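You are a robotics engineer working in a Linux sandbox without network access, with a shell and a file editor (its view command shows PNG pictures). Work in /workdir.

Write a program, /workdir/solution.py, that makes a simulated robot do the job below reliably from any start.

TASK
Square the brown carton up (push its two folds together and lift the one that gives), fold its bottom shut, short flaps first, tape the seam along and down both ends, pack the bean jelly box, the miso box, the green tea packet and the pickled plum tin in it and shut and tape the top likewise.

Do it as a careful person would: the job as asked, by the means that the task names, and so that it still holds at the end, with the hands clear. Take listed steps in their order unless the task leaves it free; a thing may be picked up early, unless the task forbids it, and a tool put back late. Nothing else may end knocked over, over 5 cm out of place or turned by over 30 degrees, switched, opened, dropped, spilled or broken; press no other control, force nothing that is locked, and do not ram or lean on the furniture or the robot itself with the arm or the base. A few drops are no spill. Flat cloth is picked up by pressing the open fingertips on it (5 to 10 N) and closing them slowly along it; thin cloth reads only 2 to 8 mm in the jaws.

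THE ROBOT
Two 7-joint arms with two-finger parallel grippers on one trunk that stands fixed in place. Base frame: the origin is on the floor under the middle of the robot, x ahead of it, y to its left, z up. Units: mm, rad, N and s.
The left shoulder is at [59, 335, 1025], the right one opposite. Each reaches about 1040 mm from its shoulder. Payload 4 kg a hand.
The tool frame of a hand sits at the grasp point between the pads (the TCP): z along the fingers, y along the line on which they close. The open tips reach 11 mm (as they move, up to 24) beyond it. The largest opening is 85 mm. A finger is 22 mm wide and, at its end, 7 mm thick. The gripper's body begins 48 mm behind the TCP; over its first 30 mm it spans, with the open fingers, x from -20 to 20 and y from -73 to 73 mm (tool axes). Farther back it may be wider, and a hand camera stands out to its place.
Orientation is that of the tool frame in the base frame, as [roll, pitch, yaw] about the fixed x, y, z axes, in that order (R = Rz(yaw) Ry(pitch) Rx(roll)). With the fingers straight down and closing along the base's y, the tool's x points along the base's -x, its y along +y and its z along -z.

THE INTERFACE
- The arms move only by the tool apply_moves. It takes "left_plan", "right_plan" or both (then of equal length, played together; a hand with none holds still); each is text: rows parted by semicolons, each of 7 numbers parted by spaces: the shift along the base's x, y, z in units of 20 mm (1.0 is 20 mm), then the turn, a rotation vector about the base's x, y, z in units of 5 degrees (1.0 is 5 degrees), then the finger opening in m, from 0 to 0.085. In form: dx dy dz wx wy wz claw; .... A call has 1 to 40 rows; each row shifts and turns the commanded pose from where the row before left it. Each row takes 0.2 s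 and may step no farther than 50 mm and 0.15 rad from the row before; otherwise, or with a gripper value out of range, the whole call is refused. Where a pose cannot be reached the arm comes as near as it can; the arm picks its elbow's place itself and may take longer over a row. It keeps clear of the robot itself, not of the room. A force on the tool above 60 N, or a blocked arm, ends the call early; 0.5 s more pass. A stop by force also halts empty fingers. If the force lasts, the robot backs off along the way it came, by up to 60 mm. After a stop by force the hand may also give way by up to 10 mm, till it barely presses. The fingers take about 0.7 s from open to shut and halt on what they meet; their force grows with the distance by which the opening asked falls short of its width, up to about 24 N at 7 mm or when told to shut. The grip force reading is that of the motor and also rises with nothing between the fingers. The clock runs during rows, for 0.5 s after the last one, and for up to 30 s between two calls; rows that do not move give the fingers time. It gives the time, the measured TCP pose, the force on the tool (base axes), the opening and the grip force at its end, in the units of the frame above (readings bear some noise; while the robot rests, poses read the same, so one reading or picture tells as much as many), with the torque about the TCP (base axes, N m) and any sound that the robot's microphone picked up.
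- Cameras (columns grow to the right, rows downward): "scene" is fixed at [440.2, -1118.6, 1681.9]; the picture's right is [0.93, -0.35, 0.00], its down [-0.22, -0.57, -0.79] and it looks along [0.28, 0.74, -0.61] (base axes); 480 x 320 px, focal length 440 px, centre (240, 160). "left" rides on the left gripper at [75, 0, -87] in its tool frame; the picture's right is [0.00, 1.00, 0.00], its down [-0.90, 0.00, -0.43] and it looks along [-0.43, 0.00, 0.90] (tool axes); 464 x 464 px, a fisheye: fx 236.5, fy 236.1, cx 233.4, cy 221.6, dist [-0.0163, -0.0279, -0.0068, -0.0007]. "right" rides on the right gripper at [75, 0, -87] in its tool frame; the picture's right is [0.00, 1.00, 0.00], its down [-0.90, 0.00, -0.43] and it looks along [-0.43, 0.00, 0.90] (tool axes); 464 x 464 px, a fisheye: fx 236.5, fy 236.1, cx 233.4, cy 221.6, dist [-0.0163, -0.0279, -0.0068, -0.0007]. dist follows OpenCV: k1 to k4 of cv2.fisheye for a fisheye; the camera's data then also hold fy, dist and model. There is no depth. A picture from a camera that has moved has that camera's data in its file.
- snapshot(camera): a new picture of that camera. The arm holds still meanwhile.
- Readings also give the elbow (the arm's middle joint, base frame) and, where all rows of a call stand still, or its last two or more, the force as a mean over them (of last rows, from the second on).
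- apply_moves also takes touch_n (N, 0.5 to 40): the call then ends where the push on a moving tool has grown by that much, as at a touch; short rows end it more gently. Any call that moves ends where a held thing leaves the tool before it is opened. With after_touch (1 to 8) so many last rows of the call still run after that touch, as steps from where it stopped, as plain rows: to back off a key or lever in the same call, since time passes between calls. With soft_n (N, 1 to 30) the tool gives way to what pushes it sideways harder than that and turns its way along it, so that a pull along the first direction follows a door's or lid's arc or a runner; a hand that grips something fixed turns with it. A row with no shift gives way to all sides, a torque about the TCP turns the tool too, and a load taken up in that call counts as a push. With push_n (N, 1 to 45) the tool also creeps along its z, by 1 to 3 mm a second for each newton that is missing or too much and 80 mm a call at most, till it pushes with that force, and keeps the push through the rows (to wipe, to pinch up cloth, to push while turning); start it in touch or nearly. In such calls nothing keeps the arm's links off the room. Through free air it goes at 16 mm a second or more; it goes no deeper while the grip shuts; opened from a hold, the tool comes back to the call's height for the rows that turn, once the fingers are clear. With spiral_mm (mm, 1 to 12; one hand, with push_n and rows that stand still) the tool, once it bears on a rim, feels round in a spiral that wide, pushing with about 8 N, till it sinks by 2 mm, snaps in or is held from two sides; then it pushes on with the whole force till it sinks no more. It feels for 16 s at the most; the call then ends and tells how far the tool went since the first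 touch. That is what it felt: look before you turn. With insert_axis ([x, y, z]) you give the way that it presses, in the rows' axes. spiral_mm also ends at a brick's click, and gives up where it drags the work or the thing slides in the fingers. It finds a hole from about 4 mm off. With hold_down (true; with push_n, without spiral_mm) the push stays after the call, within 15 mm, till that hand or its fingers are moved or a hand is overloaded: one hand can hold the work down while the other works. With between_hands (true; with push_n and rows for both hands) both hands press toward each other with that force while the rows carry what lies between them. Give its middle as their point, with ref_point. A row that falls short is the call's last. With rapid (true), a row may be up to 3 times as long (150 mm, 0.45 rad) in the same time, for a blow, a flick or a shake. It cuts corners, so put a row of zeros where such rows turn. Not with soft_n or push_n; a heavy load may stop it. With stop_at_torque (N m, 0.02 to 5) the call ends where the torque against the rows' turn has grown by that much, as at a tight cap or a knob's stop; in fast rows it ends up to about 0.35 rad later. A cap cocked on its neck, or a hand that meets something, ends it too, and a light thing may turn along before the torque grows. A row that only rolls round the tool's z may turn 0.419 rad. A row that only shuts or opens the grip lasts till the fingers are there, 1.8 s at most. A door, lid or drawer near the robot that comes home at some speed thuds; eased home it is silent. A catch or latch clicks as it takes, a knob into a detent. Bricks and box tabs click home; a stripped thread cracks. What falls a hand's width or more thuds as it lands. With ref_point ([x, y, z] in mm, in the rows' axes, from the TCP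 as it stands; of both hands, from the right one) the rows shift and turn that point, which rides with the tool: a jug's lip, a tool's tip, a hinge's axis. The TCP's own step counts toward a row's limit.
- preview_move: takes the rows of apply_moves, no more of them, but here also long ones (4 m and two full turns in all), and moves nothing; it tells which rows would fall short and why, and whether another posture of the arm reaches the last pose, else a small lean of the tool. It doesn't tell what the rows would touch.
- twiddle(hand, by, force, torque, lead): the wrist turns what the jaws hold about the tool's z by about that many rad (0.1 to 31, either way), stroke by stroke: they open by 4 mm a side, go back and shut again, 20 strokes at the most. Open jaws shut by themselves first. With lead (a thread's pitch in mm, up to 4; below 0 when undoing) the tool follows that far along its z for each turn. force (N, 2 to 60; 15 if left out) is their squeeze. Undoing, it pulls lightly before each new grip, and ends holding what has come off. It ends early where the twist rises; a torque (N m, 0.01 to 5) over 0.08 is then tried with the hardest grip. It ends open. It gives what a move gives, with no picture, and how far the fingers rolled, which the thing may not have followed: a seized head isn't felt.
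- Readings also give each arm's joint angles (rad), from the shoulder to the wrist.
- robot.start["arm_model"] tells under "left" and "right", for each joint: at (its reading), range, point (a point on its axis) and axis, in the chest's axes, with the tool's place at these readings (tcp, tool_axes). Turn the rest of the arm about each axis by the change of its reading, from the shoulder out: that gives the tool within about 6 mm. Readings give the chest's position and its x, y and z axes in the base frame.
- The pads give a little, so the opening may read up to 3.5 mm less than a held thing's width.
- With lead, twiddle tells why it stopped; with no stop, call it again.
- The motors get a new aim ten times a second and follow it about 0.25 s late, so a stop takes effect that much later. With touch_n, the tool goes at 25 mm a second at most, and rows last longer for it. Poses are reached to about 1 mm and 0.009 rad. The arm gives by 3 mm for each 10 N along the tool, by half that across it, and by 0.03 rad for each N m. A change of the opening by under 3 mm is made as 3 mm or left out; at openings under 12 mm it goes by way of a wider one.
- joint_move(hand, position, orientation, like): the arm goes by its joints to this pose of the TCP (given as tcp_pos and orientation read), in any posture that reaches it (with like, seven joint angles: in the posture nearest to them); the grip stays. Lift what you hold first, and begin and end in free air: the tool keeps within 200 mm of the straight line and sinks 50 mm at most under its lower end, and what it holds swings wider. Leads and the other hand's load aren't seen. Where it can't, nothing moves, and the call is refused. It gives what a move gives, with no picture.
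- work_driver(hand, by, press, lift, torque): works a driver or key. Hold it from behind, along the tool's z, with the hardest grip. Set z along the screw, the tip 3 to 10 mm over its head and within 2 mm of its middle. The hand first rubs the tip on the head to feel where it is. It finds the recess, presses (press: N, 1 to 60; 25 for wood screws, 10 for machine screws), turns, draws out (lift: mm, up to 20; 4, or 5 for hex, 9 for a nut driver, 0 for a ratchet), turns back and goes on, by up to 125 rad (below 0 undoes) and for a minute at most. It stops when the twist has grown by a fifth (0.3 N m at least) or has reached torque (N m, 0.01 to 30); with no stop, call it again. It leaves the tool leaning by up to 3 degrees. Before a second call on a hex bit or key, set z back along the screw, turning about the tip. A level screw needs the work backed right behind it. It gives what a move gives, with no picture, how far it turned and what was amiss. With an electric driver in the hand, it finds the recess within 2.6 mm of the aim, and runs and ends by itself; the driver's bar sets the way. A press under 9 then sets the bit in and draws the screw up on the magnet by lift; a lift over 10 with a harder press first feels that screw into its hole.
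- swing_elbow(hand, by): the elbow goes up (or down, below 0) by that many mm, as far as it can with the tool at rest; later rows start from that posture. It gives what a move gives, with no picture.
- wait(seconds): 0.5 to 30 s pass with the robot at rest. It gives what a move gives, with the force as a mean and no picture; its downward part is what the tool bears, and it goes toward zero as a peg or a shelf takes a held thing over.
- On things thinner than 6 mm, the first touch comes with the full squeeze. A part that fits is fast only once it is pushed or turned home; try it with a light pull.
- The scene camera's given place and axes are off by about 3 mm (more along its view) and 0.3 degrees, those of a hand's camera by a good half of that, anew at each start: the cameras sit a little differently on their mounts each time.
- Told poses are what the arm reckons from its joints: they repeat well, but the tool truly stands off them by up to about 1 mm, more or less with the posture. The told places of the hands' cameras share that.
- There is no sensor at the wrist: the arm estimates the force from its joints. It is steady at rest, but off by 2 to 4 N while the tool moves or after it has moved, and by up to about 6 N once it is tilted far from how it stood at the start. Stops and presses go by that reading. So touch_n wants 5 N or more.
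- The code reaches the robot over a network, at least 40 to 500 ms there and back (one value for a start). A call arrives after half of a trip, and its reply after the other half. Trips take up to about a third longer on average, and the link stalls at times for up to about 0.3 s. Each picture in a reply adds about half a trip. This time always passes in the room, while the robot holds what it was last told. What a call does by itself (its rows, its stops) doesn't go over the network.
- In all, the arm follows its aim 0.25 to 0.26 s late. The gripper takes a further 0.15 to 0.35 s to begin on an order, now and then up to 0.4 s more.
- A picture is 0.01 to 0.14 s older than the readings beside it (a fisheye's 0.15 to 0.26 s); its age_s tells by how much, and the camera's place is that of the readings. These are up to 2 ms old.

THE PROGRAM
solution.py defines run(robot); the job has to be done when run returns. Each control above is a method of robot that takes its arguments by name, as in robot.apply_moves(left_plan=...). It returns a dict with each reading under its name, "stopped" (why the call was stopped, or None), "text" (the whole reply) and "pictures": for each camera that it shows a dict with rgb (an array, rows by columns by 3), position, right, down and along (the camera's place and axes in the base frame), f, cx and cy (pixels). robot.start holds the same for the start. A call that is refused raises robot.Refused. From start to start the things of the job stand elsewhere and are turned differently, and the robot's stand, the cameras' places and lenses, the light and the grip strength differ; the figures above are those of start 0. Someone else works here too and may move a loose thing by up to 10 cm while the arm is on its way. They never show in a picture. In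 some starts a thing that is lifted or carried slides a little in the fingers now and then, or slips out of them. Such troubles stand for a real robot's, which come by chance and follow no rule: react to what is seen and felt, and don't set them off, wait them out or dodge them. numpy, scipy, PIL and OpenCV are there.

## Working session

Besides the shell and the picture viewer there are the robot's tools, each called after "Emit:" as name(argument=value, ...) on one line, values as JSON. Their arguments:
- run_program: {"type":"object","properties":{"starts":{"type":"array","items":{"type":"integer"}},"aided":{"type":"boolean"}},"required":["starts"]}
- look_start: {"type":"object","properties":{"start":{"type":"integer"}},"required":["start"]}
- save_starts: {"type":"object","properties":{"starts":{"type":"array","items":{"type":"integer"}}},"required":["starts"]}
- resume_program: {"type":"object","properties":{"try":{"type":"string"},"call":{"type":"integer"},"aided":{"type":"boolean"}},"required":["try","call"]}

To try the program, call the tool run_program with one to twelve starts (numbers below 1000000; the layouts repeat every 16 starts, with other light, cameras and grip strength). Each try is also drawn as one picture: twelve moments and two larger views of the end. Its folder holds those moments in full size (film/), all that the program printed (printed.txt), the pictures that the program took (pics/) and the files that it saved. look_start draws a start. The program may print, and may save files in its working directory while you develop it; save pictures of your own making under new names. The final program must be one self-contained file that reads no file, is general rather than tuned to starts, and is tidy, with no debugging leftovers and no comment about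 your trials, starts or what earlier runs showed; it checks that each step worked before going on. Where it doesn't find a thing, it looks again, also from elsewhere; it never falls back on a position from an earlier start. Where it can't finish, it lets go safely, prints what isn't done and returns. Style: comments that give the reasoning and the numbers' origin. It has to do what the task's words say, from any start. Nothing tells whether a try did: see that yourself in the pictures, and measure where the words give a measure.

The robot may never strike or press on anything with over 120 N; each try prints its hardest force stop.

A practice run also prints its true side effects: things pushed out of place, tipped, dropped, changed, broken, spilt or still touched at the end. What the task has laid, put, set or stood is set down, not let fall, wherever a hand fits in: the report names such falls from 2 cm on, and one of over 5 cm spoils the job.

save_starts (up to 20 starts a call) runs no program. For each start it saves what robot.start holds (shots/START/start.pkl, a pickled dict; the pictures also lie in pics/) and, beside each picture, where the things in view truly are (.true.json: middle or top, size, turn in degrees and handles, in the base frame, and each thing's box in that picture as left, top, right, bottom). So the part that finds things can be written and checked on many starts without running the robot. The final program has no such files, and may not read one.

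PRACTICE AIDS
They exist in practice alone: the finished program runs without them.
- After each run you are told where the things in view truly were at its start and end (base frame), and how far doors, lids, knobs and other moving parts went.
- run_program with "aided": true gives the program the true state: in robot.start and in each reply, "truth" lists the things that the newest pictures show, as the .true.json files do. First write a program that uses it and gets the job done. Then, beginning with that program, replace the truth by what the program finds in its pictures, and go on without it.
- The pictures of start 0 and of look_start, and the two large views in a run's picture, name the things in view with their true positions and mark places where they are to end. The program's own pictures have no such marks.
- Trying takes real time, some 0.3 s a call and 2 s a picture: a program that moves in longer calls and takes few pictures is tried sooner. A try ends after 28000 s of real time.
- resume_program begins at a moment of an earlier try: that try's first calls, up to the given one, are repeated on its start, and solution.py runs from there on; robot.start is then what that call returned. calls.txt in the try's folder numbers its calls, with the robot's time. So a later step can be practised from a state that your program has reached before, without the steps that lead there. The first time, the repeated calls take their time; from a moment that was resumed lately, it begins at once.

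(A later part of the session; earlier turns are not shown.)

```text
truly, at the start (base frame, mm): bean jelly box middle [564.0, 171.0, 758.0], turned 100.0 degrees; brown carton inside top [635.0, -105.0, 818.0], turned -90.0 degrees; miso box middle [648.0, 145.0, 764.0], turned 100.0 degrees; green tea packet middle [729.0, 159.0, 762.0], turned 100.0 degrees; pickled plum tin middle [675.0, 247.0, 765.0], turned 100.0 degrees; brown carton back bottom flap middle [591.0, -255.0, 751.0], turned to 0.0 degrees (shut 90.0, open 0.0); green tray middle [645.0, 185.0, 747.0], turned 100.0 degrees; brown carton front bottom flap middle [591.0, -105.0, 742.0], turned to 0.0 degrees (shut 90.0, open 0.0); brown carton back wall middle [680.0, -255.0, 751.0], turned to 178.0 degrees (shut 90.0, open 0.0); brown carton left bottom flap middle [595.0, -70.0, 748.0], turned to 0.0 degrees (shut 90.0, open 0.0); brown carton left wall middle [680.0, -70.0, 748.0], turned to 2.0 degrees (shut 90.0, open 0.0); brown carton back top flap middle [769.0, -255.0, 751.0], turned to 0.0 degrees (shut 90.0, open 0.0); brown carton front top flap middle [769.0, -105.0, 742.0], turned to 0.0 degrees (shut 90.0, open 0.0); brown carton left top flap middle [765.0, -70.0, 748.0], turned to 0.0 degrees (shut 90.0, open 0.0); red tape gun middle [715.0, -490.0, 769.0], turned 0.0 degrees
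truly, at the end (base frame, mm): brown carton middle [565.0, -171.0, 792.0], turned 139.0 degrees; red tape gun middle [709.0, -485.0, 769.0], turned 0.0 degrees; brown carton right top flap middle [559.0, -62.0, 839.0], turned to 90.0 degrees (shut 90.0, open 0.0); yellow t-shirt middle [886.0, -708.0, 772.0], its own corners (two of the hem, then the upper outer ends) [[879.0, -629.0, 741.0], [888.0, -701.0, 741.0], [786.0, -757.0, 741.0], [961.0, -653.0, 741.0]], the middle of its top edge [861.0, -792.0, 745.0], 20% lying open; brown carton back top flap middle [637.0, -81.0, 843.0], turned to 90.3 degrees (shut 90.0, open 0.0); brown carton left wall middle [698.0, -185.0, 792.0], turned to 88.3 degrees (shut 90.0, open 0.0); brown carton left top flap middle [669.0, -160.0, 839.0], turned to 90.0 degrees (shut 90.0, open 0.0); brown carton front top flap middle [590.0, -142.0, 843.0], turned to 90.2 degrees (shut 90.0, open 0.0); brown carton right wall middle [529.0, -38.0, 792.0], turned to 88.3 degrees (shut 90.0, open 0.0); brown carton back wall middle [662.0, -52.0, 792.0], turned to 91.7 degrees (shut 90.0, open 0.0); green tray middle [645.0, 185.0, 747.0], turned 100.0 degrees
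truly, parts that move: brown carton back bottom flap turns from 90 (shut) to 0 (open) degrees: 0 at the start, 0 to 90.5 on the way, 90 at the end; brown carton front bottom flap turns from 90 (shut) to 0 (open) degrees: 0 at the start, 0 to 90.4 on the way, 90 at the end; brown carton back wall turns from 90 (shut) to 0 (open) degrees: 178 at the start, 45 to 178 on the way, 91.7 at the end; brown carton left bottom flap turns from 90 (shut) to 0 (open) degrees: 0 at the start, 0 to 115.7 on the way, 89.7 at the end; brown carton left wall turns from 90 (shut) to 0 (open) degrees: 2 at the start, 2 to 135 on the way, 88.3 at the end; brown carton back top flap turns from 90 (shut) to 0 (open) degrees: 0 at the start, -1.2 to 90.5 on the way, 90.3 at the end; brown carton front top flap turns from 90 (shut) to 0 (open) degrees: 0 at the start, -0.6 to 90.3 on the way, 90.2 at the end; brown carton left top flap turns from 90 (shut) to 0 (open) degrees: 0 at the start, -0.8 to 102.2 on the way, 90 at the end

start 824: the program ran to its end; ended at 1186 s after 458 calls; force stops 0; side effects: none; picture: runs/080_start824/film.png
truly, at the start (base frame, mm): bean jelly box middle [666.0, -284.0, 758.0], turned -57.0 degrees; brown carton inside top [398.0, -538.0, 818.0], turned -159.0 degrees; miso box middle [579.0, -293.0, 764.0], turned -57.0 degrees; green tea packet middle [510.0, -338.0, 762.0], turned -57.0 degrees; pickled plum tin middle [594.0, -398.0, 765.0], turned -57.0 degrees; brown carton left wall middle [447.0, -567.0, 748.0], turned to 2.0 degrees (shut 90.0, open 0.0); brown carton left top flap middle [478.0, -646.0, 748.0], turned to 0.0 degrees (shut 90.0, open 0.0); brown carton front top flap middle [447.0, -663.0, 742.0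], turned to 0.0 degrees (shut 90.0, open 0.0); brown carton left bottom flap middle [416.0, -488.0, 748.0], turned to 0.0 degrees (shut 90.0, open 0.0); brown carton front bottom flap middle [382.0, -497.0, 742.0], turned to 0.0 degrees (shut 90.0, open 0.0); brown carton back wall middle [275.0, -635.0, 751.0], turned to 178.0 degrees (shut 90.0, open 0.0); brown carton back top flap middle [307.0, -717.0, 751.0], turned to 0.0 degrees (shut 90.0, open 0.0); brown carton back bottom flap middle [242.0, -552.0, 751.0], turned to 0.0 degrees (shut 90.0, open 0.0); brown carton right wall middle [242.0, -648.0, 744.0], turned to 2.0 degrees (shut 90.0, open 0.0); brown carton right bottom flap middle [211.0, -569.0, 744.0], turned to -0.0 degrees (shut 90.0, open 0.0); green tray middle [598.0, -329.0, 747.0], turned -57.0 degrees
truly, at the end (base frame, mm): brown carton middle [375.0, -438.0, 792.0], turned -12.0 degrees; red tape gun middle [167.0, -835.0, 769.0], turned -51.0 degrees; brown carton front top flap middle [367.0, -475.0, 843.0], turned to 90.3 degrees (shut 90.0, open 0.0); brown carton left top flap middle [289.0, -497.0, 839.0], turned to 90.0 degrees (shut 90.0, open 0.0); brown carton back wall middle [348.0, -589.0, 792.0], turned to 92.1 degrees (shut 90.0, open 0.0); brown carton back top flap middle [356.0, -552.0, 843.0], turned to 90.1 degrees (shut 90.0, open 0.0); brown carton left wall middle [252.0, -490.0, 792.0], turned to 87.9 degrees (shut 90.0, open 0.0); brown carton right top flap middle [433.0, -530.0, 839.0], turned to 90.0 degrees (shut 90.0, open 0.0); yellow t-shirt middle [90.0, -1162.0, 772.0], its own corners (two of the hem, then the upper outer ends) [[142.0, -1102.0, 741.0], [97.0, -1159.0, 741.0], [-14.0, -1126.0,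 741.0], [182.0, -1177.0, 741.0]], the middle of its top edge [14.0, -1204.0, 745.0], 20% lying open
truly, parts that move: brown carton left wall turns from 90 (shut) to 0 (open) degrees: 2 at the start, 2 to 135.1 on the way, 87.9 at the end; brown carton left top flap turns from 90 (shut) to 0 (open) degrees: 0 at the start, 0 to 98.7 on the way, 90 at the end; brown carton front top flap turns from 90 (shut) to 0 (open) degrees: 0 at the start, -3.6 to 90.5 on the way, 90.3 at the end; brown carton left bottom flap turns from 90 (shut) to 0 (open) degrees: 0 at the start, -1.3 to 115.4 on the way, 89.7 at the end; brown carton front bottom flap turns from 90 (shut) to 0 (open) degrees: 0 at the start, -0.2 to 90.5 on the way, 90 at the end; brown carton back wall turns from 90 (shut) to 0 (open) degrees: 178 at the start, 45 to 178 on the way, 92.1 at the end; brown carton back top flap turns from 90 (shut) to 0 (open) degrees: 0 at the start, -0.1 to 90.3 on the way, 90.1 at the end; brown carton back bottom flap turns from 90 (shut) to 0 (open) degrees: 0 at the start, 0 to 90.4 on the way, 90 at the end

start 826: the program ran to its end; ended at 1246 s after 422 calls; force stops 0; side effects: none; picture: runs/080_start826/film.png
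truly, at the start (base frame, mm): brown carton middle [540.0, 355.0, 742.0], turned -28.0 degrees; bean jelly box middle [436.0, 598.0, 758.0], turned -46.0 degrees; brown carton inside top [520.0, 316.0, 818.0], turned -28.0 degrees; miso box middle [352.0, 573.0, 764.0], turned -46.0 degrees; green tea packet middle [293.0, 516.0, 762.0], turned -46.0 degrees; pickled plum tin middle [388.0, 473.0, 765.0], turned -46.0 degrees; green tray middle [377.0, 541.0, 747.0], turned -46.0 degrees; tea towel middle [504.0, 763.0, 757.0], its own corners [[440.0, 880.0, 741.0], [486.0, 795.0, 741.0], [492.0, 620.0, 741.0], [616.0, 796.0, 741.0]], 30% lying open; brown carton left top flap middle [549.0, 447.0, 748.0], turned to 0.0 degrees (shut 90.0, open 0.0); brown carton front top flap middle [582.0, 434.0, 742.0], turned to 0.0 degrees (shut 90.0, open 0.0); brown carton left wall middle [509.0, 372.0, 748.0], turned to 2.0 degrees (shut 90.0, open 0.0); brown carton left bottom flap middle [470.0, 297.0, 748.0], turned to 0.0 degrees (shut 90.0, open 0.0); brown carton front bottom flap middle [499.0, 277.0, 742.0], turned to 0.0 degrees (shut 90.0, open 0.0); brown carton back bottom flap middle [631.0, 207.0, 751.0], turned to 0.0 degrees (shut 90.0, open 0.0)
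truly, at the end (base frame, mm): brown carton middle [570.0, 164.0, 792.0], turned 151.0 degrees; green tea packet middle [554.0, 261.0, 805.0], turned -28.0 degrees; brown carton right top flap middle [541.0, 269.0, 840.0], turned to 88.6 degrees (shut 90.0, open 0.0); brown carton back top flap middle [625.0, 274.0, 866.0], turned to 52.7 degrees (shut 90.0, open 0.0); brown carton front top flap middle [585.0, 190.0, 866.0], turned to 52.7 degrees (shut 90.0, open 0.0); red tape gun middle [796.0, 118.0, 769.0], turned 61.0 degrees; brown carton right wall middle [507.0, 286.0, 792.0], turned to 88.0 degrees (shut 90.0, open 0.0); brown carton left wall middle [703.0, 178.0, 792.0], turned to 88.0 degrees (shut 90.0, open 0.0); brown carton left top flap middle [669.0, 195.0, 840.0], turned to 88.6 degrees (shut 90.0, open 0.0); brown carton back wall middle [640.0, 301.0, 792.0], turned to 92.0 degrees (shut 90.0, open 0.0); brown carton right bottom flap middle [541.0, 269.0, 745.0], turned to 89.7 degrees (shut 90.0, open 0.0); brown carton back bottom flap middle [621.0, 267.0, 742.0], turned to 90.0 degrees (shut 90.0, open 0.0); green tray middle [377.0, 541.0, 747.0], turned -46.0 degrees; yellow t-shirt middle [1162.0, 90.0, 772.0], its own corners (two of the hem, then the upper outer ends) [[1102.0, 142.0, 741.0], [1159.0, 97.0, 741.0], [1126.0, -14.0, 741.0], [1177.0, 183.0, 741.0]], the middle of its top edge [1204.0, 14.0, 745.0], 20% lying open
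truly, parts that move: brown carton left top flap turns from 90 (shut) to 0 (open) degrees: 0 at the start, -1 to 101.9 on the way, 88.6 at the end; brown carton front top flap turns from 90 (shut) to 0 (open) degrees: 0 at the start, -3.7 to 90.5 on the way, 52.7 at the end; brown carton left wall turns from 90 (shut) to 0 (open) degrees: 2 at the start, 2 to 135 on the way, 88 at the end; brown carton left bottom flap turns from 90 (shut) to 0 (open) degrees: 0 at the start, 0 to 116.5 on the way, 89.7 at the end; brown carton front bottom flap turns from 90 (shut) to 0 (open) degrees: 0 at the start, 0 to 90.4 on the way, 90 at the end; brown carton back bottom flap turns from 90 (shut) to 0 (open) degrees: 0 at the start, 0 to 90.3 on the way, 90 at the end; brown carton back wall turns from 90 (shut) to 0 (open) degrees: 178 at the start, 45 to 178 on the way, 92 at the end; brown carton back top flap turns from 90 (shut) to 0 (open) degrees: 0 at the start, 0 to 90.3 on the way, 52.7 at the end

start 828: the program ran to its end; ended at 1190 s after 459 calls; force stops 0; side effects: none; picture: runs/080_start828/film.png
truly, at the start (base frame, mm): brown carton middle [377.0, -642.0, 742.0], turned -161.0 degrees; bean jelly box middle [600.0, -434.0, 758.0], turned -138.0 degrees; brown carton inside top [362.0, -600.0, 818.0], turned -161.0 degrees; miso box middle [578.0, -349.0, 764.0], turned -138.0 degrees; green tea packet middle [523.0, -288.0, 762.0], turned -138.0 degrees; pickled plum tin middle [477.0, -380.0, 765.0], turned -138.0 degrees; brown carton left bottom flap middle [382.0, -550.0, 748.0], turned to 0.0 degrees (shut 90.0, open 0.0); brown carton front bottom flap middle [347.0, -558.0, 742.0], turned to 0.0 degrees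 (shut 90.0, open 0.0); brown carton left wall middle [410.0, -630.0, 748.0], turned to 2.0 degrees (shut 90.0, open 0.0); brown carton back bottom flap middle [206.0, -607.0, 751.0], turned to 0.0 degrees (shut 90.0, open 0.0); brown carton back wall middle [235.0, -691.0, 751.0], turned to 178.0 degrees (shut 90.0, open 0.0); brown carton left top flap middle [438.0, -710.0, 748.0], turned to 0.0 degrees (shut 90.0, open 0.0); brown carton front top flap middle [406.0, -726.0, 742.0], turned to 0.0 degrees (shut 90.0, open 0.0); green tray middle [545.0, -373.0, 747.0], turned -138.0 degrees; brown carton right wall middle [202.0, -702.0, 744.0], turned to 2.0 degrees (shut 90.0, open 0.0); brown carton back top flap middle [264.0, -775.0, 751.0], turned to 0.0 degrees (shut 90.0, open 0.0)
truly, at the end (base frame, mm): brown carton middle [390.0, -503.0, 792.0], turned -22.0 degrees; red tape gun middle [120.0, -886.0, 769.0], turned -55.0 degrees; brown carton left top flap middle [293.0, -547.0, 839.0], turned to 90.0 degrees (shut 90.0, open 0.0); brown carton front top flap middle [376.0, -539.0, 843.0], turned to 90.3 degrees (shut 90.0, open 0.0); brown carton left wall middle [257.0, -533.0, 792.0], turned to 89.9 degrees (shut 90.0, open 0.0); brown carton back top flap middle [347.0, -611.0, 843.0], turned to 90.0 degrees (shut 90.0, open 0.0); yellow t-shirt middle [90.0, -1162.0, 772.0], its own corners (two of the hem, then the upper outer ends) [[142.0, -1102.0, 741.0], [97.0, -1159.0, 741.0], [-14.0, -1126.0, 741.0], [182.0, -1177.0, 741.0]], the middle of its top edge [14.0, -1204.0, 745.0], 20% lying open; brown carton back wall middle [333.0, -646.0, 792.0], turned to 90.1 degrees (shut 90.0, open 0.0); green tray middle [545.0, -373.0, 747.0],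 turned -138.0 degrees; brown carton back bottom flap middle [347.0, -611.0, 742.0], turned to 90.0 degrees (shut 90.0, open 0.0)
truly, parts that move: brown carton left bottom flap turns from 90 (shut) to 0 (open) degrees: 0 at the start, -0.9 to 116.8 on the way, 89.7 at the end; brown carton front bottom flap turns from 90 (shut) to 0 (open) degrees: 0 at the start, 0 to 90.6 on the way, 90 at the end; brown carton left wall turns from 90 (shut) to 0 (open) degrees: 2 at the start, 2 to 135.1 on the way, 89.9 at the end; brown carton back bottom flap turns from 90 (shut) to 0 (open) degrees: 0 at the start, 0 to 90.4 on the way, 90 at the end; brown carton back wall turns from 90 (shut) to 0 (open) degrees: 178 at the start, 45 to 178 on the way, 90.1 at the end; brown carton left top flap turns from 90 (shut) to 0 (open) degrees: 0 at the start, 0 to 99.4 on the way, 90 at the end; brown carton front top flap turns from 90 (shut) to 0 (open) degrees: 0 at the start, -1.9 to 90.3 on the way, 90.3 at the end; brown carton right wall turns from 90 (shut) to 0 (open) degrees: 2 at the start, 2 to 135.1 on the way, 89.9 at the end

start 829: the program ran to its end; ended at 1143 s after 451 calls; force stops 0; side effects: none; picture: runs/080_start829/film.png
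truly, at the start (base frame, mm): brown carton middle [626.0, 336.0, 742.0], turned -45.0 degrees; bean jelly box middle [489.0, 560.0, 758.0], turned -45.0 degrees; brown carton inside top [594.0, 304.0, 818.0], turned -45.0 degrees; miso box middle [406.0, 533.0, 764.0], turned -45.0 degrees; green tea packet middle [348.0, 475.0, 762.0], turned -45.0 degrees; pickled plum tin middle [443.0, 434.0, 765.0], turned -45.0 degrees; green tray middle [431.0, 502.0, 747.0], turned -45.0 degrees; tea towel middle [539.0, 727.0, 757.0], its own corners [[476.0, 845.0, 741.0], [522.0, 759.0, 741.0], [527.0, 585.0, 741.0], [652.0, 761.0, 741.0]], 30% lying open; brown carton left top flap middle [661.0, 421.0, 748.0], turned to 0.0 degrees (shut 90.0, open 0.0); brown carton left wall middle [601.0, 361.0, 748.0], turned to 2.0 degrees (shut 90.0, open 0.0); brown carton front top flap middle [689.0, 399.0, 742.0], turned to 0.0 degrees (shut 90.0, open 0.0); brown carton left bottom flap middle [541.0, 301.0, 748.0], turned to 0.0 degrees (shut 90.0, open 0.0); brown carton front bottom flap middle [563.0, 273.0, 742.0], turned to 0.0 degrees (shut 90.0, open 0.0); brown carton back top flap middle [795.0, 293.0, 751.0], turned to 0.0 degrees (shut 90.0, open 0.0)
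truly, at the end (base frame, mm): brown carton middle [578.0, 156.0, 792.0], turned 152.0 degrees; red tape gun middle [926.0, 86.0, 769.0], turned 45.0 degrees; brown carton left wall middle [711.0, 173.0, 792.0], turned to 87.5 degrees (shut 90.0, open 0.0); brown carton left top flap middle [676.0, 190.0, 839.0], turned to 90.0 degrees (shut 90.0, open 0.0); brown carton right top flap middle [547.0, 261.0, 839.0], turned to 90.0 degrees (shut 90.0, open 0.0); brown carton right wall middle [513.0, 278.0, 792.0], turned to 87.5 degrees (shut 90.0, open 0.0); green tray middle [431.0, 502.0, 747.0], turned -45.0 degrees; brown carton back top flap middle [627.0, 261.0, 843.0], turned to 90.3 degrees (shut 90.0, open 0.0); brown carton front top flap middle [596.0, 190.0, 843.0], turned to 90.3 degrees (shut 90.0, open 0.0); brown carton back wall middle [645.0, 295.0, 792.0], turned to 92.5 degrees (shut 90.0, open 0.0); yellow t-shirt middle [1198.0, 55.0, 772.0], its own corners (two of the hem, then the upper outer ends) [[1137.0, 106.0, 741.0], [1195.0, 62.0, 741.0], [1162.0, -50.0, 741.0], [1212.0, 147.0, 741.0]], the middle of its top edge [1240.0, -22.0, 745.0], 20% lying open; tea towel middle [539.0, 727.0, 757.0], its own corners [[476.0, 845.0, 741.0], [522.0, 759.0, 741.0], [527.0, 585.0, 741.0], [652.0, 761.0, 741.0]], 30% lying open
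truly, parts that move: brown carton left top flap turns from 90 (shut) to 0 (open) degrees: 0 at the start, -0.7 to 97.7 on the way, 90 at the end; brown carton left wall turns from 90 (shut) to 0 (open) degrees: 2 at the start, 2 to 135 on the way, 87.5 at the end; brown carton front top flap turns from 90 (shut) to 0 (open) degrees: 0 at the start, -0.5 to 90.3 on the way, 90.3 at the end; brown carton left bottom flap turns from 90 (shut) to 0 (open) degrees: 0 at the start, 0 to 116.2 on the way, 89.7 at the end; brown carton front bottom flap turns from 90 (shut) to 0 (open) degrees: 0 at the start, 0 to 90.4 on the way, 90 at the end; brown carton back top flap turns from 90 (shut) to 0 (open) degrees: 0 at the start, 0 to 90.3 on the way, 90.3 at the end; brown carton right bottom flap turns from 90 (shut) to 0 (open) degrees: -0 at the start, -0 to 114.5 on the way, 89.7 at the end; brown carton back bottom flap turns from 90 (shut) to 0 (open) degrees: 0 at the start, 0 to 90.3 on the way, 90 at the end

start 831: the program ran to its end; ended at 1167 s after 459 calls; force stops 0; side effects: none; picture: runs/080_start831/film.png
truly, at the start (base frame, mm): bean jelly box middle [735.0, 139.0, 758.0], turned -90.0 degrees; brown carton inside top [667.0, -130.0, 818.0], turned -96.0 degrees; miso box middle [657.0, 179.0, 764.0], turned -90.0 degrees; green tea packet middle [575.0, 179.0, 762.0], turned -90.0 degrees; pickled plum tin middle [613.0, 83.0, 765.0], turned -90.0 degrees; green tray middle [653.0, 139.0, 747.0], turned -90.0 degrees; brown carton back bottom flap middle [608.0, -274.0, 751.0], turned to 0.0 degrees (shut 90.0, open 0.0); brown carton front bottom flap middle [623.0, -125.0, 742.0], turned to 0.0 degrees (shut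 90.0, open 0.0); brown carton back wall middle [696.0, -283.0, 751.0], turned to 178.0 degrees (shut 90.0, open 0.0); brown carton left bottom flap middle [630.0, -91.0, 748.0], turned to 0.0 degrees (shut 90.0, open 0.0); brown carton left wall middle [714.0, -99.0, 748.0], turned to 2.0 degrees (shut 90.0, open 0.0); brown carton back top flap middle [785.0, -292.0, 751.0], turned to 0.0 degrees (shut 90.0, open 0.0); red tape gun middle [715.0, -490.0, 769.0], turned 0.0 degrees; brown carton front top flap middle [799.0, -143.0, 742.0], turned to 0.0 degrees (shut 90.0, open 0.0); brown carton left top flap middle [799.0, -107.0, 748.0], turned to 0.0 degrees (shut 90.0, open 0.0); tea towel middle [895.0, 233.0, 757.0], its own corners [[934.0, 361.0, 741.0], [906.0, 268.0, 741.0], [786.0, 141.0, 741.0], [999.0, 177.0, 741.0]], 30% lying open
truly, at the end (base frame, mm): brown carton middle [557.0, -202.0, 792.0], turned 131.0 degrees; red tape gun middle [711.0, -494.0, 769.0], turned 1.0 degrees; brown carton right top flap middle [565.0, -94.0, 839.0], turned to 89.9 degrees (shut 90.0, open 0.0); brown carton back top flap middle [641.0, -123.0, 843.0], turned to 90.3 degrees (shut 90.0, open 0.0); brown carton front top flap middle [585.0, -177.0, 843.0], turned to 90.2 degrees (shut 90.0, open 0.0); brown carton right wall middle [540.0, -66.0, 792.0], turned to 88.4 degrees (shut 90.0, open 0.0); brown carton left wall middle [687.0, -234.0, 792.0], turned to 88.4 degrees (shut 90.0, open 0.0); brown carton left top flap middle [661.0, -206.0, 839.0], turned to 89.9 degrees (shut 90.0, open 0.0); brown carton back wall middle [670.0, -98.0, 792.0], turned to 91.6 degrees (shut 90.0, open 0.0); yellow t-shirt middle [886.0, -708.0, 772.0], its own corners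 (two of the hem, then the upper outer ends) [[879.0, -629.0, 741.0], [888.0, -701.0, 741.0], [786.0, -757.0, 741.0], [961.0, -653.0, 741.0]], the middle of its top edge [861.0, -792.0, 745.0], 20% lying open; green tray middle [653.0, 139.0, 747.0], turned -90.0 degrees
truly, parts that move: brown carton back bottom flap turns from 90 (shut) to 0 (open) degrees: 0 at the start, -0.1 to 90.5 on the way, 90 at the end; brown carton front bottom flap turns from 90 (shut) to 0 (open) degrees: 0 at the start, 0 to 90.3 on the way, 90 at the end; brown carton back wall turns from 90 (shut) to 0 (open) degrees: 178 at the start, 45 to 178 on the way, 91.6 at the end; brown carton left bottom flap turns from 90 (shut) to 0 (open) degrees: 0 at the start, 0 to 116.6 on the way, 89.7 at the end; brown carton left wall turns from 90 (shut) to 0 (open) degrees: 2 at the start, 2 to 135 on the way, 88.4 at the end; brown carton back top flap turns from 90 (shut) to 0 (open) degrees: 0 at the start, -1.7 to 90.5 on the way, 90.3 at the end; brown carton front top flap turns from 90 (shut) to 0 (open) degrees: 0 at the start, -0.3 to 90.3 on the way, 90.2 at the end; brown carton left top flap turns from 90 (shut) to 0 (open) degrees: 0 at the start, -0.8 to 103.4 on the way, 89.9 at the end
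```

```bash
cd /workdir && for s in 611 619 816 817 818 821 823 824 826 828 829 831; do echo "--- $s"; grep -E "FAILED|SLIP|CRASH|END|PRINT Not" runs/080_start$s/log.txt | cut -c1-220; done
```

```text
--- 611
== END call 451 t=1206 {'rip': 38, 'snap': 4}
--- 619
FAILED 17 tape the top call 412 NoWay('no way to tape the seam') 
FAILED 17 tape the top call 423 NoWay('no way to tape the seam') 
FAILED 17 tape the top call 434 NoWay('no way to tape the seam') 
FAILED 17 tape the top call 445 NoWay('no way to tape the seam') 
CRASH                                           ~~~~~~~~~^^^^^^^^^^^^^^^^^^^
--- 816
FAILED 11 pack the bean jelly box call 238 NoWay('no way to pack the bean jelly box') 
FAILED 11 pack the bean jelly box call 241 NoWay('no way to pack the bean jelly box') 
FAILED 11 pack the bean jelly box call 244 NoWay('no way to pack the bean jelly box') 
FAILED 11 pack the bean jelly box call 247 NoWay('no way to pack the bean jelly box') 
PRINT Not done: pack the bean jelly box; pack the miso box; pack the green tea packet; pack the pickled plum tin; fold the top's short flaps and a long one; fold its last flap; tape the top; put the tape gun back; slide 
== END call 247 t=662 {'rip': 18, 'snap': 1}
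--- 817
== END call 450 t=1156 {'rip': 35, 'snap': 2}
--- 818
== END call 456 t=1087 {'rip': 36, 'snap': 2}
--- 821
== END call 448 t=1105 {'rip': 36, 'snap': 2}
--- 823
== END call 447 t=1173 {'rip': 36, 'snap': 2}
--- 824
== END call 458 t=1184 {'rip': 39, 'snap': 3}
--- 826
FAILED 17 tape the top call 385 NoWay('no way to tape the seam') 
FAILED 17 tape the top call 396 NoWay('no way to tape the seam') 
FAILED 17 tape the top call 407 NoWay('no way to tape the seam') 
FAILED 17 tape the top call 418 NoWay('no way to tape the seam') 
CRASH                                           ~~~~~~~~~^^^^^^^^^^^^^^^^^^^
--- 828
== END call 459 t=1188 {'rip': 35, 'snap': 3}
--- 829
== END call 451 t=1143 {'rip': 36, 'snap': 2}
--- 831
== END call 458 t=1165 {'rip': 35, 'snap': 2}
```

```bash
cd /workdir && v(){ awk -v a=$2 -v b=$3 '/^==/{k=$2} k>=a&&k<=b' runs/080_start$1/log.txt | sed -E 's/[0-9.>-]*>[0-9.>-]*//g' | cut -c1-260; }; echo 619; v 619 16 17 | head -70; tail -12 runs/080_start619/log.txt; echo 826; v 826 17 17 | head -24; echo 816; v 816 10 11 | head -30
```

```text
619
== 16 fold its last flap  call 384  t=1073
  385  1074           R e[ 2  3 11] F[-4  3  7] g0  
 plan fold a long flap =1.00 1.00 1s ['l az96 ln32']
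  390  1084           R e[ 1  0 11] F[-6 -2  7] g0  
 plan fold a long flap =1.00 1.00 1s ['l az91 ln39']
  394  1090           R e[ 0  0 11] F[-8 -2  8] g0  
  396  1098 fold      L e[-1 -1  3] F[ 1 -2  5] g0  fl[86] 
  397  1099 press     L e[-1 -1 10] F[-4 -2 18] g0  
  398  1103 turn      L e[3 0 6] F[ 7 -1  7] g0  
  399  1106 spread+ho L e[ 1  1 11] F[-1  1 18] g64  
   see_carton carton call 402 moved 3mm 0deg err [-2 -6  1] 0deg skew 90.4/88.7 0.55/61/24.5
== 17 tape the top  call 402  t=1109
 plan take the tape gun =1.00 1.00 1s ['r az-146 ln30']
  407  1124 hover     R e[0 0 0] F[-1  0 -1] g50  
  409  1129 on        R e[0 0 1] F[-2  1 -3] g50  
  411  1135 up        R e[ 0 -1 -1] F[-1  1 -7] g22  
   grip call 412 place [-50. -18.  -1.] slant 52 stayed False centre err [-1.  1.  0.]
 PLAN FAIL tape the seam ['']
      why: 0.22 r down52 link7 s9 ; 0.23 apart along38 [ -7 -55 -63]-[84 -1 84]
FAILED 17 tape the top call 412 NoWay('no way to tape the seam') 
PRINT As I went to tape the top: no way to tape the seam.
 plan look =1.00 1.00 0s ['r az-137 ln19']
== 17 tape the top  call 415  t=1167 AGAIN
 plan take the tape gun =1.00 1.00 1s ['r az-147 ln30']
  418  1185 hover     R e[0 0 0] F[-3 -2  0] g50  
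  420  1191 on        R e[-1  0  0] F[-3  1 -1] g50  
  422  1196 up        R e[0 0 0] F[-2  1 -6] g22  
   grip call 423 place [-51.2 -18.   -0. ] slant 52 stayed False centre err [-1.  1. -0.]
 PLAN FAIL tape the seam ['']
      why: 0.13 r down53 link7 s9 ; 0.15 apart along38 [ -7 -55 -63]-[84 -1 86]
FAILED 17 tape the top call 423 NoWay('no way to tape the seam') 
PRINT As I went to tape the top: no way to tape the seam.
 plan look =1.00 1.00 0s ['r az-144 ln19']
== 17 tape the top  call 426  t=1221 AGAIN
 plan take the tape gun =1.00 1.00 1s ['r az-147 ln30']
  429  1238 hover     R e[1 0 0] F[-1  2 -1] g50  
  431  1242 on        R e[0 0 1] F[-1  0  0] g50  
  433  1249 up        R e[0 0 0] F[-2  1 -6] g22  
   grip call 434 place [-49.8 -18.   -2.8] slant 52 stayed False centre err [-2.  0.  2.]
 PLAN FAIL tape the seam ['']
      why: 0.16 r down59 link7 s9 ; 0.17 apart along45 [ -7 -55 -63]-[85 -1 82]
FAILED 17 tape the top call 434 NoWay('no way to tape the seam') 
PRINT As I went to tape the top: no way to tape the seam.
 plan look =1.00 1.00 0s ['r az-149 ln19']
== 17 tape the top  call 437  t=1281 AGAIN
 plan take the tape gun =1.00 1.00 1s ['r az-147 ln30']
  440  1298 hover     R e[0 0 1] F[-1  2  0] g50  
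  442  1303 on        R e[0 0 0] F[-2  1 -2] g50  
  444  1309 up        R e[0 1 0] F[-2  2 -8] g22  
   grip call 445 place [-51.1 -18.   -6.1] slant 49 stayed False centre err [-2.  1.  2.]
 PLAN FAIL tape the seam ['']
      why: -0.24 r down54 link7 s9 ; -0.20 apart along39 [ -7 -55 -63]-[84 -1 85] ; 0.76 r reach start0
FAILED 17 tape the top call 445 NoWay('no way to tape the seam') 
PRINT As I went to tape the top: no way to tape the seam.
  448  1336           L e[ 0 -1  0] F[ 2 -1 -4] g62  stopped in row 3 (left hand): the held thing left the tool
CRASH                                           ~~~~~~~~~^^^^^^^^^^^^^^^^^^^
  File "solution.py", line 1896, in plan
    return best_plan(self.bot, what, plans())
                                     ~~~~~^^
  File "solution.py", line 2231, in <lambda
    plan = self.prepare("slide the tape gun", lambda: [(plan_gun_slide, self.things[GUN], goal(), self.around(without=[GUN]))], GUN, "right")
                                                                        ~~~~~~~~~~~^^^^^
KeyError: 'tape gun'

FAILED 17 tape the top call 445 NoWay('no way to tape the seam') 
PRINT As I went to tape the top: no way to tape the seam.
  448  1336           L e[ 0 -1  0] F[ 2 -1 -4] g62  stopped in row 3 (left hand): the held thing left the tool
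CRASH                                           ~~~~~~~~~^^^^^^^^^^^^^^^^^^^
  File "solution.py", line 1896, in plan
    return best_plan(self.bot, what, plans())
                                     ~~~~~^^
  File "solution.py", line 2231, in <lambda>
    plan = self.prepare("slide the tape gun", lambda: [(plan_gun_slide, self.things[GUN], goal(), self.around(without=[GUN]))], GUN, "right")
                                                                        ~~~~~~~~~~~^^^^^
KeyError: 'tape gun'

826
== 17 tape the top  call 374  t=1036
 plan take the tape gun =1.00 1.00 1s ['r az-118 ln30']
  380  1052 hover     R e[1 1 0] F[-1  0  1] g50  
  382  1057 on        R e[1 0 0] F[-1  1  0] g50  
  384  1062 up        R e[ 0  0 -1] F[ 3  0 -4] g22  
   grip call 385 place [-50.8 -18.   -2.9] slant 49 stayed False centre err [-3.  1.  1.]
 PLAN FAIL tape the seam ['']
      why: -0.04 r down54 link7 s9 ; 0.25 apart along39 [ -7 -55 -63]-[82 -1 86] ; 0.75 r reach start0
FAILED 17 tape the top call 385 NoWay('no way to tape the seam') 
PRINT As I went to tape the top: no way to tape the seam.
 plan look =1.00 1.00 0s ['r az-140 ln19']
== 17 tape the top  call 388  t=1085 AGAIN
 plan take the tape gun =1.00 1.00 1s ['r az-118 ln30']
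  391  1102 hover     R e[-1  0  1] F[ 0  1 -1] g50  
  393  1107 on        R e[0 0 0] F[-1  0  1] g50  
  395  1112 up        R e[-1 -1 -1] F[ 0  3 -5] g22  
   grip call 396 place [-50.3 -18.   -2.7] slant 49 stayed False centre err [-3.  2.  0.]
 PLAN FAIL tape the seam ['']
      why: -0.07 r down59 link7 s9 ; 0.34 apart leave64 [ -7 -55 -63]-[ 64 -66  71] ; 0.92 r reach start0
FAILED 17 tape the top call 396 NoWay('no way to tape the seam') 
PRINT As I went to tape the top: no way to tape the seam.
 plan look =1.00 1.00 0s ['r az-147 ln19']
== 17 tape the top  call 399  t=1138 AGAIN
 plan take the tape gun =0.96 0.96 1s ['r az-117 ln30']
816
== 10 put it in place  call 234  t=599
== 11 pack the bean jelly box  call 234  t=599
      unconvincing tray call 238 0.40/10/3.4 err [-21  17   0] 89deg tilt 0
 PLAN FAIL pack the bean jelly box ['', '']
      why: 0.13 l near4 [  6 -38 -20] s24 ; 0.14 l reach in25 ; 0.26 l ease leave35[ 0.8  1.1  0.3  0.4 -0.4  1.4 -2.9]
      why: 0.25 l reach in29 ; 0.26 l near4 [  6 -35 -19] s24 ; 0.30 l ease leave39[ 0.8  1.1  0.3  0.5 -0.4  1.3 -2.9]
 PLAN FAIL pack the bean jelly box ['', '']
      why: 0.12 l near4 [  6 -38 -20] s24 ; 0.17 l reach in29 ; 0.24 l ease leave39[ 0.8  1.1  0.4  0.4 -0.4  1.4 -2.9]
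      why: 0.25 l near4 [  6 -35 -19] s24 ; 0.26 l reach in25 ; 0.29 l ease leave35[ 0.8  1.1  0.3  0.5 -0.4  1.3 -2.9]
FAILED 11 pack the bean jelly box call 238 NoWay('no way to pack the bean jelly box') 
PRINT As I went to pack the bean jelly box: no way to pack the bean jelly box.
== 11 pack the bean jelly box  call 238  t=606 AGAIN
      unconvincing tray call 241 0.39/10/3.0 err [-22  21   0] 89deg tilt 0
 PLAN FAIL pack the bean jelly box ['', '']
      why: 0.13 l near4 [  6 -38 -20] s24 ; 0.14 l reach in25 ; 0.26 l ease leave35[ 0.8  1.1  0.3  0.4 -0.4  1.4 -2.9]
      why: 0.25 l near4 [ -6  35 -19] s24 ; 0.26 l reach in29
 PLAN FAIL pack the bean jelly box ['', '']
      why: 0.14 l near4 [  6 -38 -20] s24 ; 0.17 l reach in25 ; 0.25 l ease leave35[ 0.8  1.1  0.3  0.4 -0.3  1.4 -2.9]
      why: 0.25 l reach in25 ; 0.26 l near4 [  6 -35 -19] s24 ; 0.26 l ease leave35[ 0.8  1.1  0.3  0.5 -0.3  1.3 -2.9]
FAILED 11 pack the bean jelly box call 241 NoWay('no way to pack the bean jelly box') 
PRINT As I went to pack the bean jelly box: no way to pack the bean jelly box.
== 11 pack the bean jelly box  call 241  t=625 AGAIN
      unconvincing tray call 244 0.51/16/1.5 err [-24   1   0] 89deg tilt 0
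 PLAN FAIL pack the bean jelly box ['', '']
      why: 0.14 l near4 [  6 -38 -20] s24 ; 0.16 l reach in29 ; 0.24 l ease leave39[ 0.8  1.1  0.3  0.4 -0.3  1.4 -2.9]
      why: 0.25 l near4 [  6 -35 -19] s24 ; 0.25 l ease leave35[ 0.8  1.1  0.3  0.5 -0.4  1.3 -2.9] ; 0.27 l reach in25
 PLAN FAIL pack the bean jelly box ['', '']
      why: 0.14 l near4 [  6 -38 -20] s24 ; 0.15 l reach in25 ; 0.23 l ease leave35[ 0.8  1.1  0.3  0.4 -0.3  1.4 -2.9]
      why: 0.25 l near4 [  6 -35 -19] s24 ; 0.27 l reach in25 ; 0.29 l ease leave35[ 0.8  1.1  0.4  0.5 -0.4  1.3 -2.9]
FAILED 11 pack the bean jelly box call 244 NoWay('no way to pack the bean jelly box') 
```

```bash
cd /workdir && sed -n '/^TAB = /,$p' src/70_plans.py; sed -n '/^def plan_pack/,/^def /p' src/70_plans.py; sed -n '/^def gun_grip/,/^def plan_gun(/p' src/70_plans.py
```

```text
TAB = 46.0      # how far the tape runs down each end: nearly half its height
LANDING = 14.0  # how far in from the edge the roller comes down on the top


def plan_tape(plan, carton, grip, holding, solids):
    """The roller goes up the far end, along the seam and down the near end, where the blade cuts.

    The handle leans toward the way of travel. On the near end the blade meets the card when that
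    lean is 42 degrees: so the gun comes down at well over that, and is then tipped to cut.
    The left hand, holding, keeps both flaps down till 80 mm of tape do so; then it makes way
    and presses beside the seam with shut fingers, which keeps the carton from sliding. On a
    second try it may be there already.
    """
    plan.busy, plan.through = ("left",), ("right",)
    far, end = carton.axes[:, 0], LONG / 2 + CARD
    top = carton.centre + Z * (HIGH / 2 + CARD)
    first, middle, last = plan.some(-25, 8), plan.some(0, 40), plan.some(54, 59)
    plan.cost = {"right": np.abs(first + 8) / 200}

    point, into = carton.on_flap(2, plan.some(14, 24), far * col(plan.some(-45, 45)))
    brace = touch(point, turn(far, plan.some(-25, 0)) @ turn(Z, plan.some(-50, 8)) @ holding.tool, 0, into) if holding.gap else holding

    def add(stage, point, normal, lean, press=0.0, off=0.0, **left):
        nose = -Z * col(cosd(lean)) + far * col(sind(lean))
        side = far * col(cosd(lean)) + Z * col(sind(lean))
        axes = np.stack([nose, side, np.cross(nose, side)], -1)
        out = Z * cosd(normal) + far * sind(normal)
        place = top + point + out * (ROLLER_RADIUS + off) + axes @ (grip[0] - ROLLER)
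        plan.add(stage, solids[:1] if "cut" in stage else solids, right=Pose(place, axes @ grip[1], 0, -out * press), **left)

    add("start", far * end, 90, first, off=26, left=holding.pressing(-Z * HOLD))
    add("lower", far * end - Z * TAB, 90, first, off=26)
    for depth in (TAB, *np.linspace(TAB, 8, 5)):
        add("up", far * end - Z * depth, 90, first, 12)
    # The flaps' layers form steps at the edge. Pressed on these, the roller hangs and the gun is prised out of line.
    for way, normal, off, t in ((0, 80, -6, 0), (0, 45, 2, 0.1), (0, 10, 4, 0.2), (LANDING, 0, 4, 0.3)):
        add("over", far * (end - way), normal, first + (middle - first) * t, off=off)
    for t in (0, *np.linspace(0, 1, 7)):
        add("on", far * (end - LANDING - (85 - LANDING) * t), 0, first + (middle - first) * (0.3 + 0.7 * t), 4)
    plan.add("make way", solids, left=holding + Z * 16)
    plan.add("make way", solids, left=brace + Z * 16)
    plan.add("brace", solids, left=brace.pressing(-Z * HOLD))
    for t in np.linspace(0, 1, 9)[1:]:
        add("along", far * (end - 85 - (2 * end - 95) * t), 0, middle + (last - middle) * min(1.3 * t, 1), 4 + 3 * t)
    for depth, normal, press in ((0, 0, 6), (0, -25, 2), (0, -60, -4), (10, -90, -5)):
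        add("round", -far * end - Z * depth, normal, last, press)
    for depth in (12, *np.linspace(12, TAB - 2, 8)):
        add("down", -far * end - Z * depth, -90, last, 12)
    add("cut", -far * end - Z * (TAB - 2), -90, 40, 11)
    add("cut again", -far * end - Z * (TAB - 2), -90, 33, 13)
    add("leave", -far * end - Z * TAB, -90, 40, off=12)
    add("leave", -far * end + Z * 20, -90, 32, off=55)
    plan.add("let go", solids, left=brace + Z * 25)
    plan.add("let go", solids, left=brace.back(70) + Z * 70)


def plan_pack(plan, hand, thing, spare, carton, foot, solids_at_tray, solids):
    """A hand that opens spare mm wider than a thing takes it by its long sides and stands it in the carton, on foot."""
    size, lengthwise = thing.outline()
    round_ = thing.name == TIN and abs(thing.axes[2, 2]) > 0.7
    along, across, _ = carton.axes.T
    gap = size[1] + spare
    lean = plan.some(-16, 32)
    # In the thing's frame: the hand leans along its length, farther if the camera is on the upper side.
    tool = aim(180, lean)
    tips = vec(plan.some(-10, 10) * (thing.name != TIN), 0, size[2] / 2 - min(22, size[2] - 11))
    local = Pose(tips - tool[..., 2] * tip_reach(size[1]), tool, gap)
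    yaw = lengthwise + (plan.some(-180, 180) if round_ else plan.any(0, 180))
    take = local.carried(turn(Z, yaw), 0 * Z, thing.centre)
    final = bearing(along) + plan.any(0, 180) + plan.some(-4, 4)
    centre = foot + Z * size[2] / 2
    put = local.carried(turn(Z, final), 0 * Z, centre)
    plan.cost = {hand: np.abs(lean) / 200 + np.abs(tips[:, 0]) / 100 + np.abs(wrap(final - bearing(along), 180)) / 60}

    over = carton.centre[2] + HIGH / 2 + FLAP + size[2] / 2 + 22
    start, end = level(thing.centre, over), level(centre, over)
    swing = wrap(final - yaw) + 360 * plan.any(0, 0, 0, -1, 1)
    swing = np.where(np.abs(swing) > 250, wrap(swing), swing)
    tilt = turn(np.cross(Z, heading(plan.some(0, 360))), plan.some(0, 16))  # aloft it may tilt, for reach
    plan.add("start", solids_at_tray, **{hand: take + Z * 110})
    plan.add("hover", solids_at_tray, **{hand: take + Z * 48})
    plan.add("near", solids_at_tray, **{hand: take})
    plan.add("lift", solids_at_tray, **{hand: take + Z * 45})
    for t in np.linspace(0, 1, 5):
        aloft = local.carried(tilt @ turn(Z, yaw + swing * t), 0 * Z, start + (end - start) * t)
        plan.add("carry", solids, **{hand: aloft.opened(size[1])})
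    plan.add("in", solids, **{hand: put.opened(size[1]) + Z * (over - centre[2] - 55)})
    plan.add("in", solids, **{hand: put.opened(size[1]) + Z * 45})
    plan.add("down", solids, **{hand: put.opened(size[1] + 9)})
    plan.add("leave", solids, **{hand: put.opened(size[1] + 9) + Z * (over - centre[2] - 55)})
    plan.add("leave", solids, **{hand: aloft.opened(size[1] + 9)})
    plan.result = thing.turned(turn(Z, bearing(along) - lengthwise), centre)
def plan_pack(plan, hand, thing, spare, carton, foot, solids_at_tray, solids):
    """A hand that opens spare mm wider than a thing takes it by its long sides and stands it in the carton, on foot."""
    size, lengthwise = thing.outline()
    round_ = thing.name == TIN and abs(thing.axes[2, 2]) > 0.7
    along, across, _ = carton.axes.T
    gap = size[1] + spare
    lean = plan.some(-16, 32)
    # In the thing's frame: the hand leans along its length, farther if the camera is on the upper side.
    tool = aim(180, lean)
    tips = vec(plan.some(-10, 10) * (thing.name != TIN), 0, size[2] / 2 - min(22, size[2] - 11))
    local = Pose(tips - tool[..., 2] * tip_reach(size[1]), tool, gap)
    yaw = lengthwise + (plan.some(-180, 180) if round_ else plan.any(0, 180))
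    take = local.carried(turn(Z, yaw), 0 * Z, thing.centre)
    final = bearing(along) + plan.any(0, 180) + plan.some(-4, 4)
    centre = foot + Z * size[2] / 2
    put = local.carried(turn(Z, final), 0 * Z, centre)
    plan.cost = {hand: np.abs(lean) / 200 + np.abs(tips[:, 0]) / 100 + np.abs(wrap(final - bearing(along), 180)) / 60}

    over = carton.centre[2] + HIGH / 2 + FLAP + size[2] / 2 + 22
    start, end = level(thing.centre, over), level(centre, over)
    swing = wrap(final - yaw) + 360 * plan.any(0, 0, 0, -1, 1)
    swing = np.where(np.abs(swing) > 250, wrap(swing), swing)
    tilt = turn(np.cross(Z, heading(plan.some(0, 360))), plan.some(0, 16))  # aloft it may tilt, for reach
    plan.add("start", solids_at_tray, **{hand: take + Z * 110})
    plan.add("hover", solids_at_tray, **{hand: take + Z * 48})
    plan.add("near", solids_at_tray, **{hand: take})
    plan.add("lift", solids_at_tray, **{hand: take + Z * 45})
    for t in np.linspace(0, 1, 5):
        aloft = local.carried(tilt @ turn(Z, yaw + swing * t), 0 * Z, start + (end - start) * t)
        plan.add("carry", solids, **{hand: aloft.opened(size[1])})
    plan.add("in", solids, **{hand: put.opened(size[1]) + Z * (over - centre[2] - 55)})
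    plan.add("in", solids, **{hand: put.opened(size[1]) + Z * 45})
    plan.add("down", solids, **{hand: put.opened(size[1] + 9)})
    plan.add("leave", solids, **{hand: put.opened(size[1] + 9) + Z * (over - centre[2] - 55)})
    plan.add("leave", solids, **{hand: aloft.opened(size[1] + 9)})
    plan.result = thing.turned(turn(Z, bearing(along) - lengthwise), centre)
def gun_grip(slant=60, spot=-48):
    """The tool's place and axes in the gun's frame, the fingers slant degrees off the handle.

    The pads resist only 0.28 N m about their closing line, so to carry the gun they hold the handle near the roll.
    """
    return vec(spot, HANDLE_Y, 0), frame(vec(cosd(slant), 0, -sind(slant)), -Y)


def at_gun(gun, grip, gap):
    return Pose(gun.centre + apply(gun.axes, grip[0]), gun.axes @ grip[1], gap)


def plan_gun(plan, gun, grip, solids, gap=50):
```

```bash
cd /workdir && for s in 611 619 816 817 818 821 823 824 826 828 829 831; do echo "--- $s"; grep -E "^   grip|plan tape|PLAN FAIL tape" runs/080_start$s/log.txt | sed -E 's/.*place \[ *([-0-9.]+) +[-0-9.]+ +([-0-9.]+) *\] slant ([0-9]+).*/(\1,\2,s\3)/; s/ plan tape the seam =([-0-9.]+).*/T\1/' | tr '\n' ' ' | cut -c1-330; echo; done; for s in 611 824 828; do echo $s; grep -n -E "snap|^== (7|17|8|18) " runs/080_start$s/log.txt | cut -c1-170; done
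```

```text
--- 611
(-48.7,3.1,s61) T0.93 (-50.7,0.8,s60) (-54.5,7.6,s63) (-55.7,6.1,s53) (-56.1,6.5,s53) (-48.8,2.2,s60) T1.00 (-50.1,2.2,s58) (-53.4,19.3,s69) (-52.5,16.,s65) (-52.9,14.4,s64) 

--- 619
(-51.2,-4.,s53) T0.85 (-52.6,-1.,s54) (-54.4,0.7,s55) (-51.8,-4.8,s52) (-52.5,-3.8,s53) (-50.,-1.,s52)  PLAN FAIL tape the seam ['0.14>0.22>0.22>0.22>0.22>0.22'] (-51.2,-0.,s52)  PLAN FAIL tape the seam ['0.10>0.13>0.13>0.13>0.13'] (-49.8,-2.8,s52)  PLAN FAIL tape the seam ['0.10>0.16>0.16>0.16>0.16>0.16'] (-51.1,-6.1,s49)  PLAN

--- 816
(-50.4,-4.1,s51) T0.71 (-50.8,-3.,s50) (-53.6,-1.6,s53) (-50.6,-6.,s51) 

--- 817
(-55.,2.1,s49) T0.87 (-53.2,3.9,s49) (-57.,5.5,s52) (-55.9,2.2,s50) (-55.,1.1,s48) T0.88 (-53.4,3.3,s50) (-56.,5.,s51) (-56.1,3.7,s50) 

--- 818
(-50.3,-1.2,s53) T0.75 (-47.4,-4.4,s51) (-50.9,-0.9,s55) (-51.9,-2.1,s50) (-51.3,-2.8,s49) (-51.4,-2.6,s48) T1.00 (-47.2,-7.5,s47) (-52.,-1.6,s49) (-52.1,-2.8,s49) 

--- 821
(-51.7,-0.1,s52) T0.58 (-50.1,-3.8,s51) (-52.1,-2.3,s53) (-52.,-0.5,s53) (-51.4,1.5,s54) T1.00 (-50.,-1.7,s53) (-51.3,-1.5,s54) (-52.9,-3.9,s49) (-51.9,-1.9,s50) 

--- 823
(-50.2,-3.,s50) T0.69 (-51.9,-2.3,s49) (-53.,-0.9,s52) (-51.,-2.6,s51) (-49.3,-5.9,s48) T1.00 (-53.2,-2.7,s50) (-54.2,-0.6,s52) (-52.1,-2.6,s51) 

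--- 824
(-50.1,-4.1,s49) T0.67 (-50.,-4.4,s48) (-52.6,-1.9,s51) (-51.2,-3.9,s50) (-49.9,-1.2,s52) T1.00 (-49.4,-2.,s51) (-52.4,-0.4,s53) (-49.8,-5.6,s49) (-50.7,-5.7,s48) 

--- 826
(-50.2,-0.7,s51) T0.55 (-51.,-6.,s50) (-54.3,-2.4,s53) (-50.5,-2.6,s51) (-51.1,-2.6,s51) (-50.8,-2.9,s49)  PLAN FAIL tape the seam ['-0.05>-0.04>-0.04>-0.04'] (-50.3,-2.7,s49)  PLAN FAIL tape the seam ['-0.08>-0.07>-0.07>-0.07'] (-51.,-1.,s51)  PLAN FAIL tape the seam ['0.28>0.28>0.28>0.28>0.28>0.28'] (-51.1,-2.9,s51)  PLAN FAIL

--- 828
(-51.,-4.8,s49) T0.69 (-51.9,-4.4,s48) (-54.8,-2.8,s52) (-52.9,-4.2,s50) (-51.2,-4.7,s49) T1.00 (-51.5,-3.5,s49) (-54.,-3.9,s50) (-52.5,-5.8,s50) 

--- 829
(-46.8,-2.3,s59) T1.00 (-49.9,3.2,s61) (-49.3,0.2,s60) (-47.9,-1.,s59) (-48.2,0.1,s55) T0.78 (-49.7,2.3,s54) T0.96 (-50.1,2.3,s54) (-50.3,3.3,s54) (-49.2,2.6,s54) 

--- 831
(-51.5,1.1,s51) T0.64 (-52.8,-0.9,s51) (-54.6,-0.7,s53) (-53.3,0.9,s52) (-53.8,0.9,s52) (-53.,0.3,s48) T0.95 (-54.4,-0.4,s49) (-55.8,0.4,s51) (-54.1,1.3,s50) (-54.1,0.6,s49) 

611
70:== 7 tape the bottom  call 138  t=408
110:  190   517 cut       R e[-3  2  1] F[-6 -1 -4] g23  snap
112:== 8 put the tape gun back  call 192  t=523
192:== 17 tape the top  call 381  t=1061
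233:  432  1165           R e[-2  2 -1] F[-6  1 -3] g23  snap rip
234:  433  1169 cut       R e[-2  2 -2] F[-4  2 -6] g23  snap rip snap
236:== 18 put the tape gun back  call 435  t=1175
246:== END call 451 t=1206 {'rip': 38, 'snap': 4}
824
85:== 7 tape the bottom  call 151  t=470
124:  203   568 cut       R e[-2  1  0] F[-8  0 -5] g23  snap
126:== 8 put the tape gun back  call 205  t=573
204:== 17 tape the top  call 389  t=1055
247:  440  1150           R e[-4  0 -1] F[-7  0 -3] g24  snap rip
248:  441  1153 cut       R e[-3  0 -1] F[-6  0 -7] g24  snap
250:== 18 put the tape gun back  call 443  t=1159
258:== END call 458 t=1184 {'rip': 39, 'snap': 3}
828
71:== 7 tape the bottom  call 151  t=477
107:  204   577 cut       R e[-2  1 -1] F[-6  2 -1] g25  snap
109:== 8 put the tape gun back  call 206  t=582
185:== 17 tape the top  call 391  t=1060
220:  442  1154           R e[-2  1  0] F[-4  3  1] g25  snap rip
221:  444  1158 cut       R e[-2  2  0] F[-5  2 -2] g25  snap
223:== 18 put the tape gun back  call 446  t=1164
229:== END call 459 t=1188 {'rip': 35, 'snap': 3}
```

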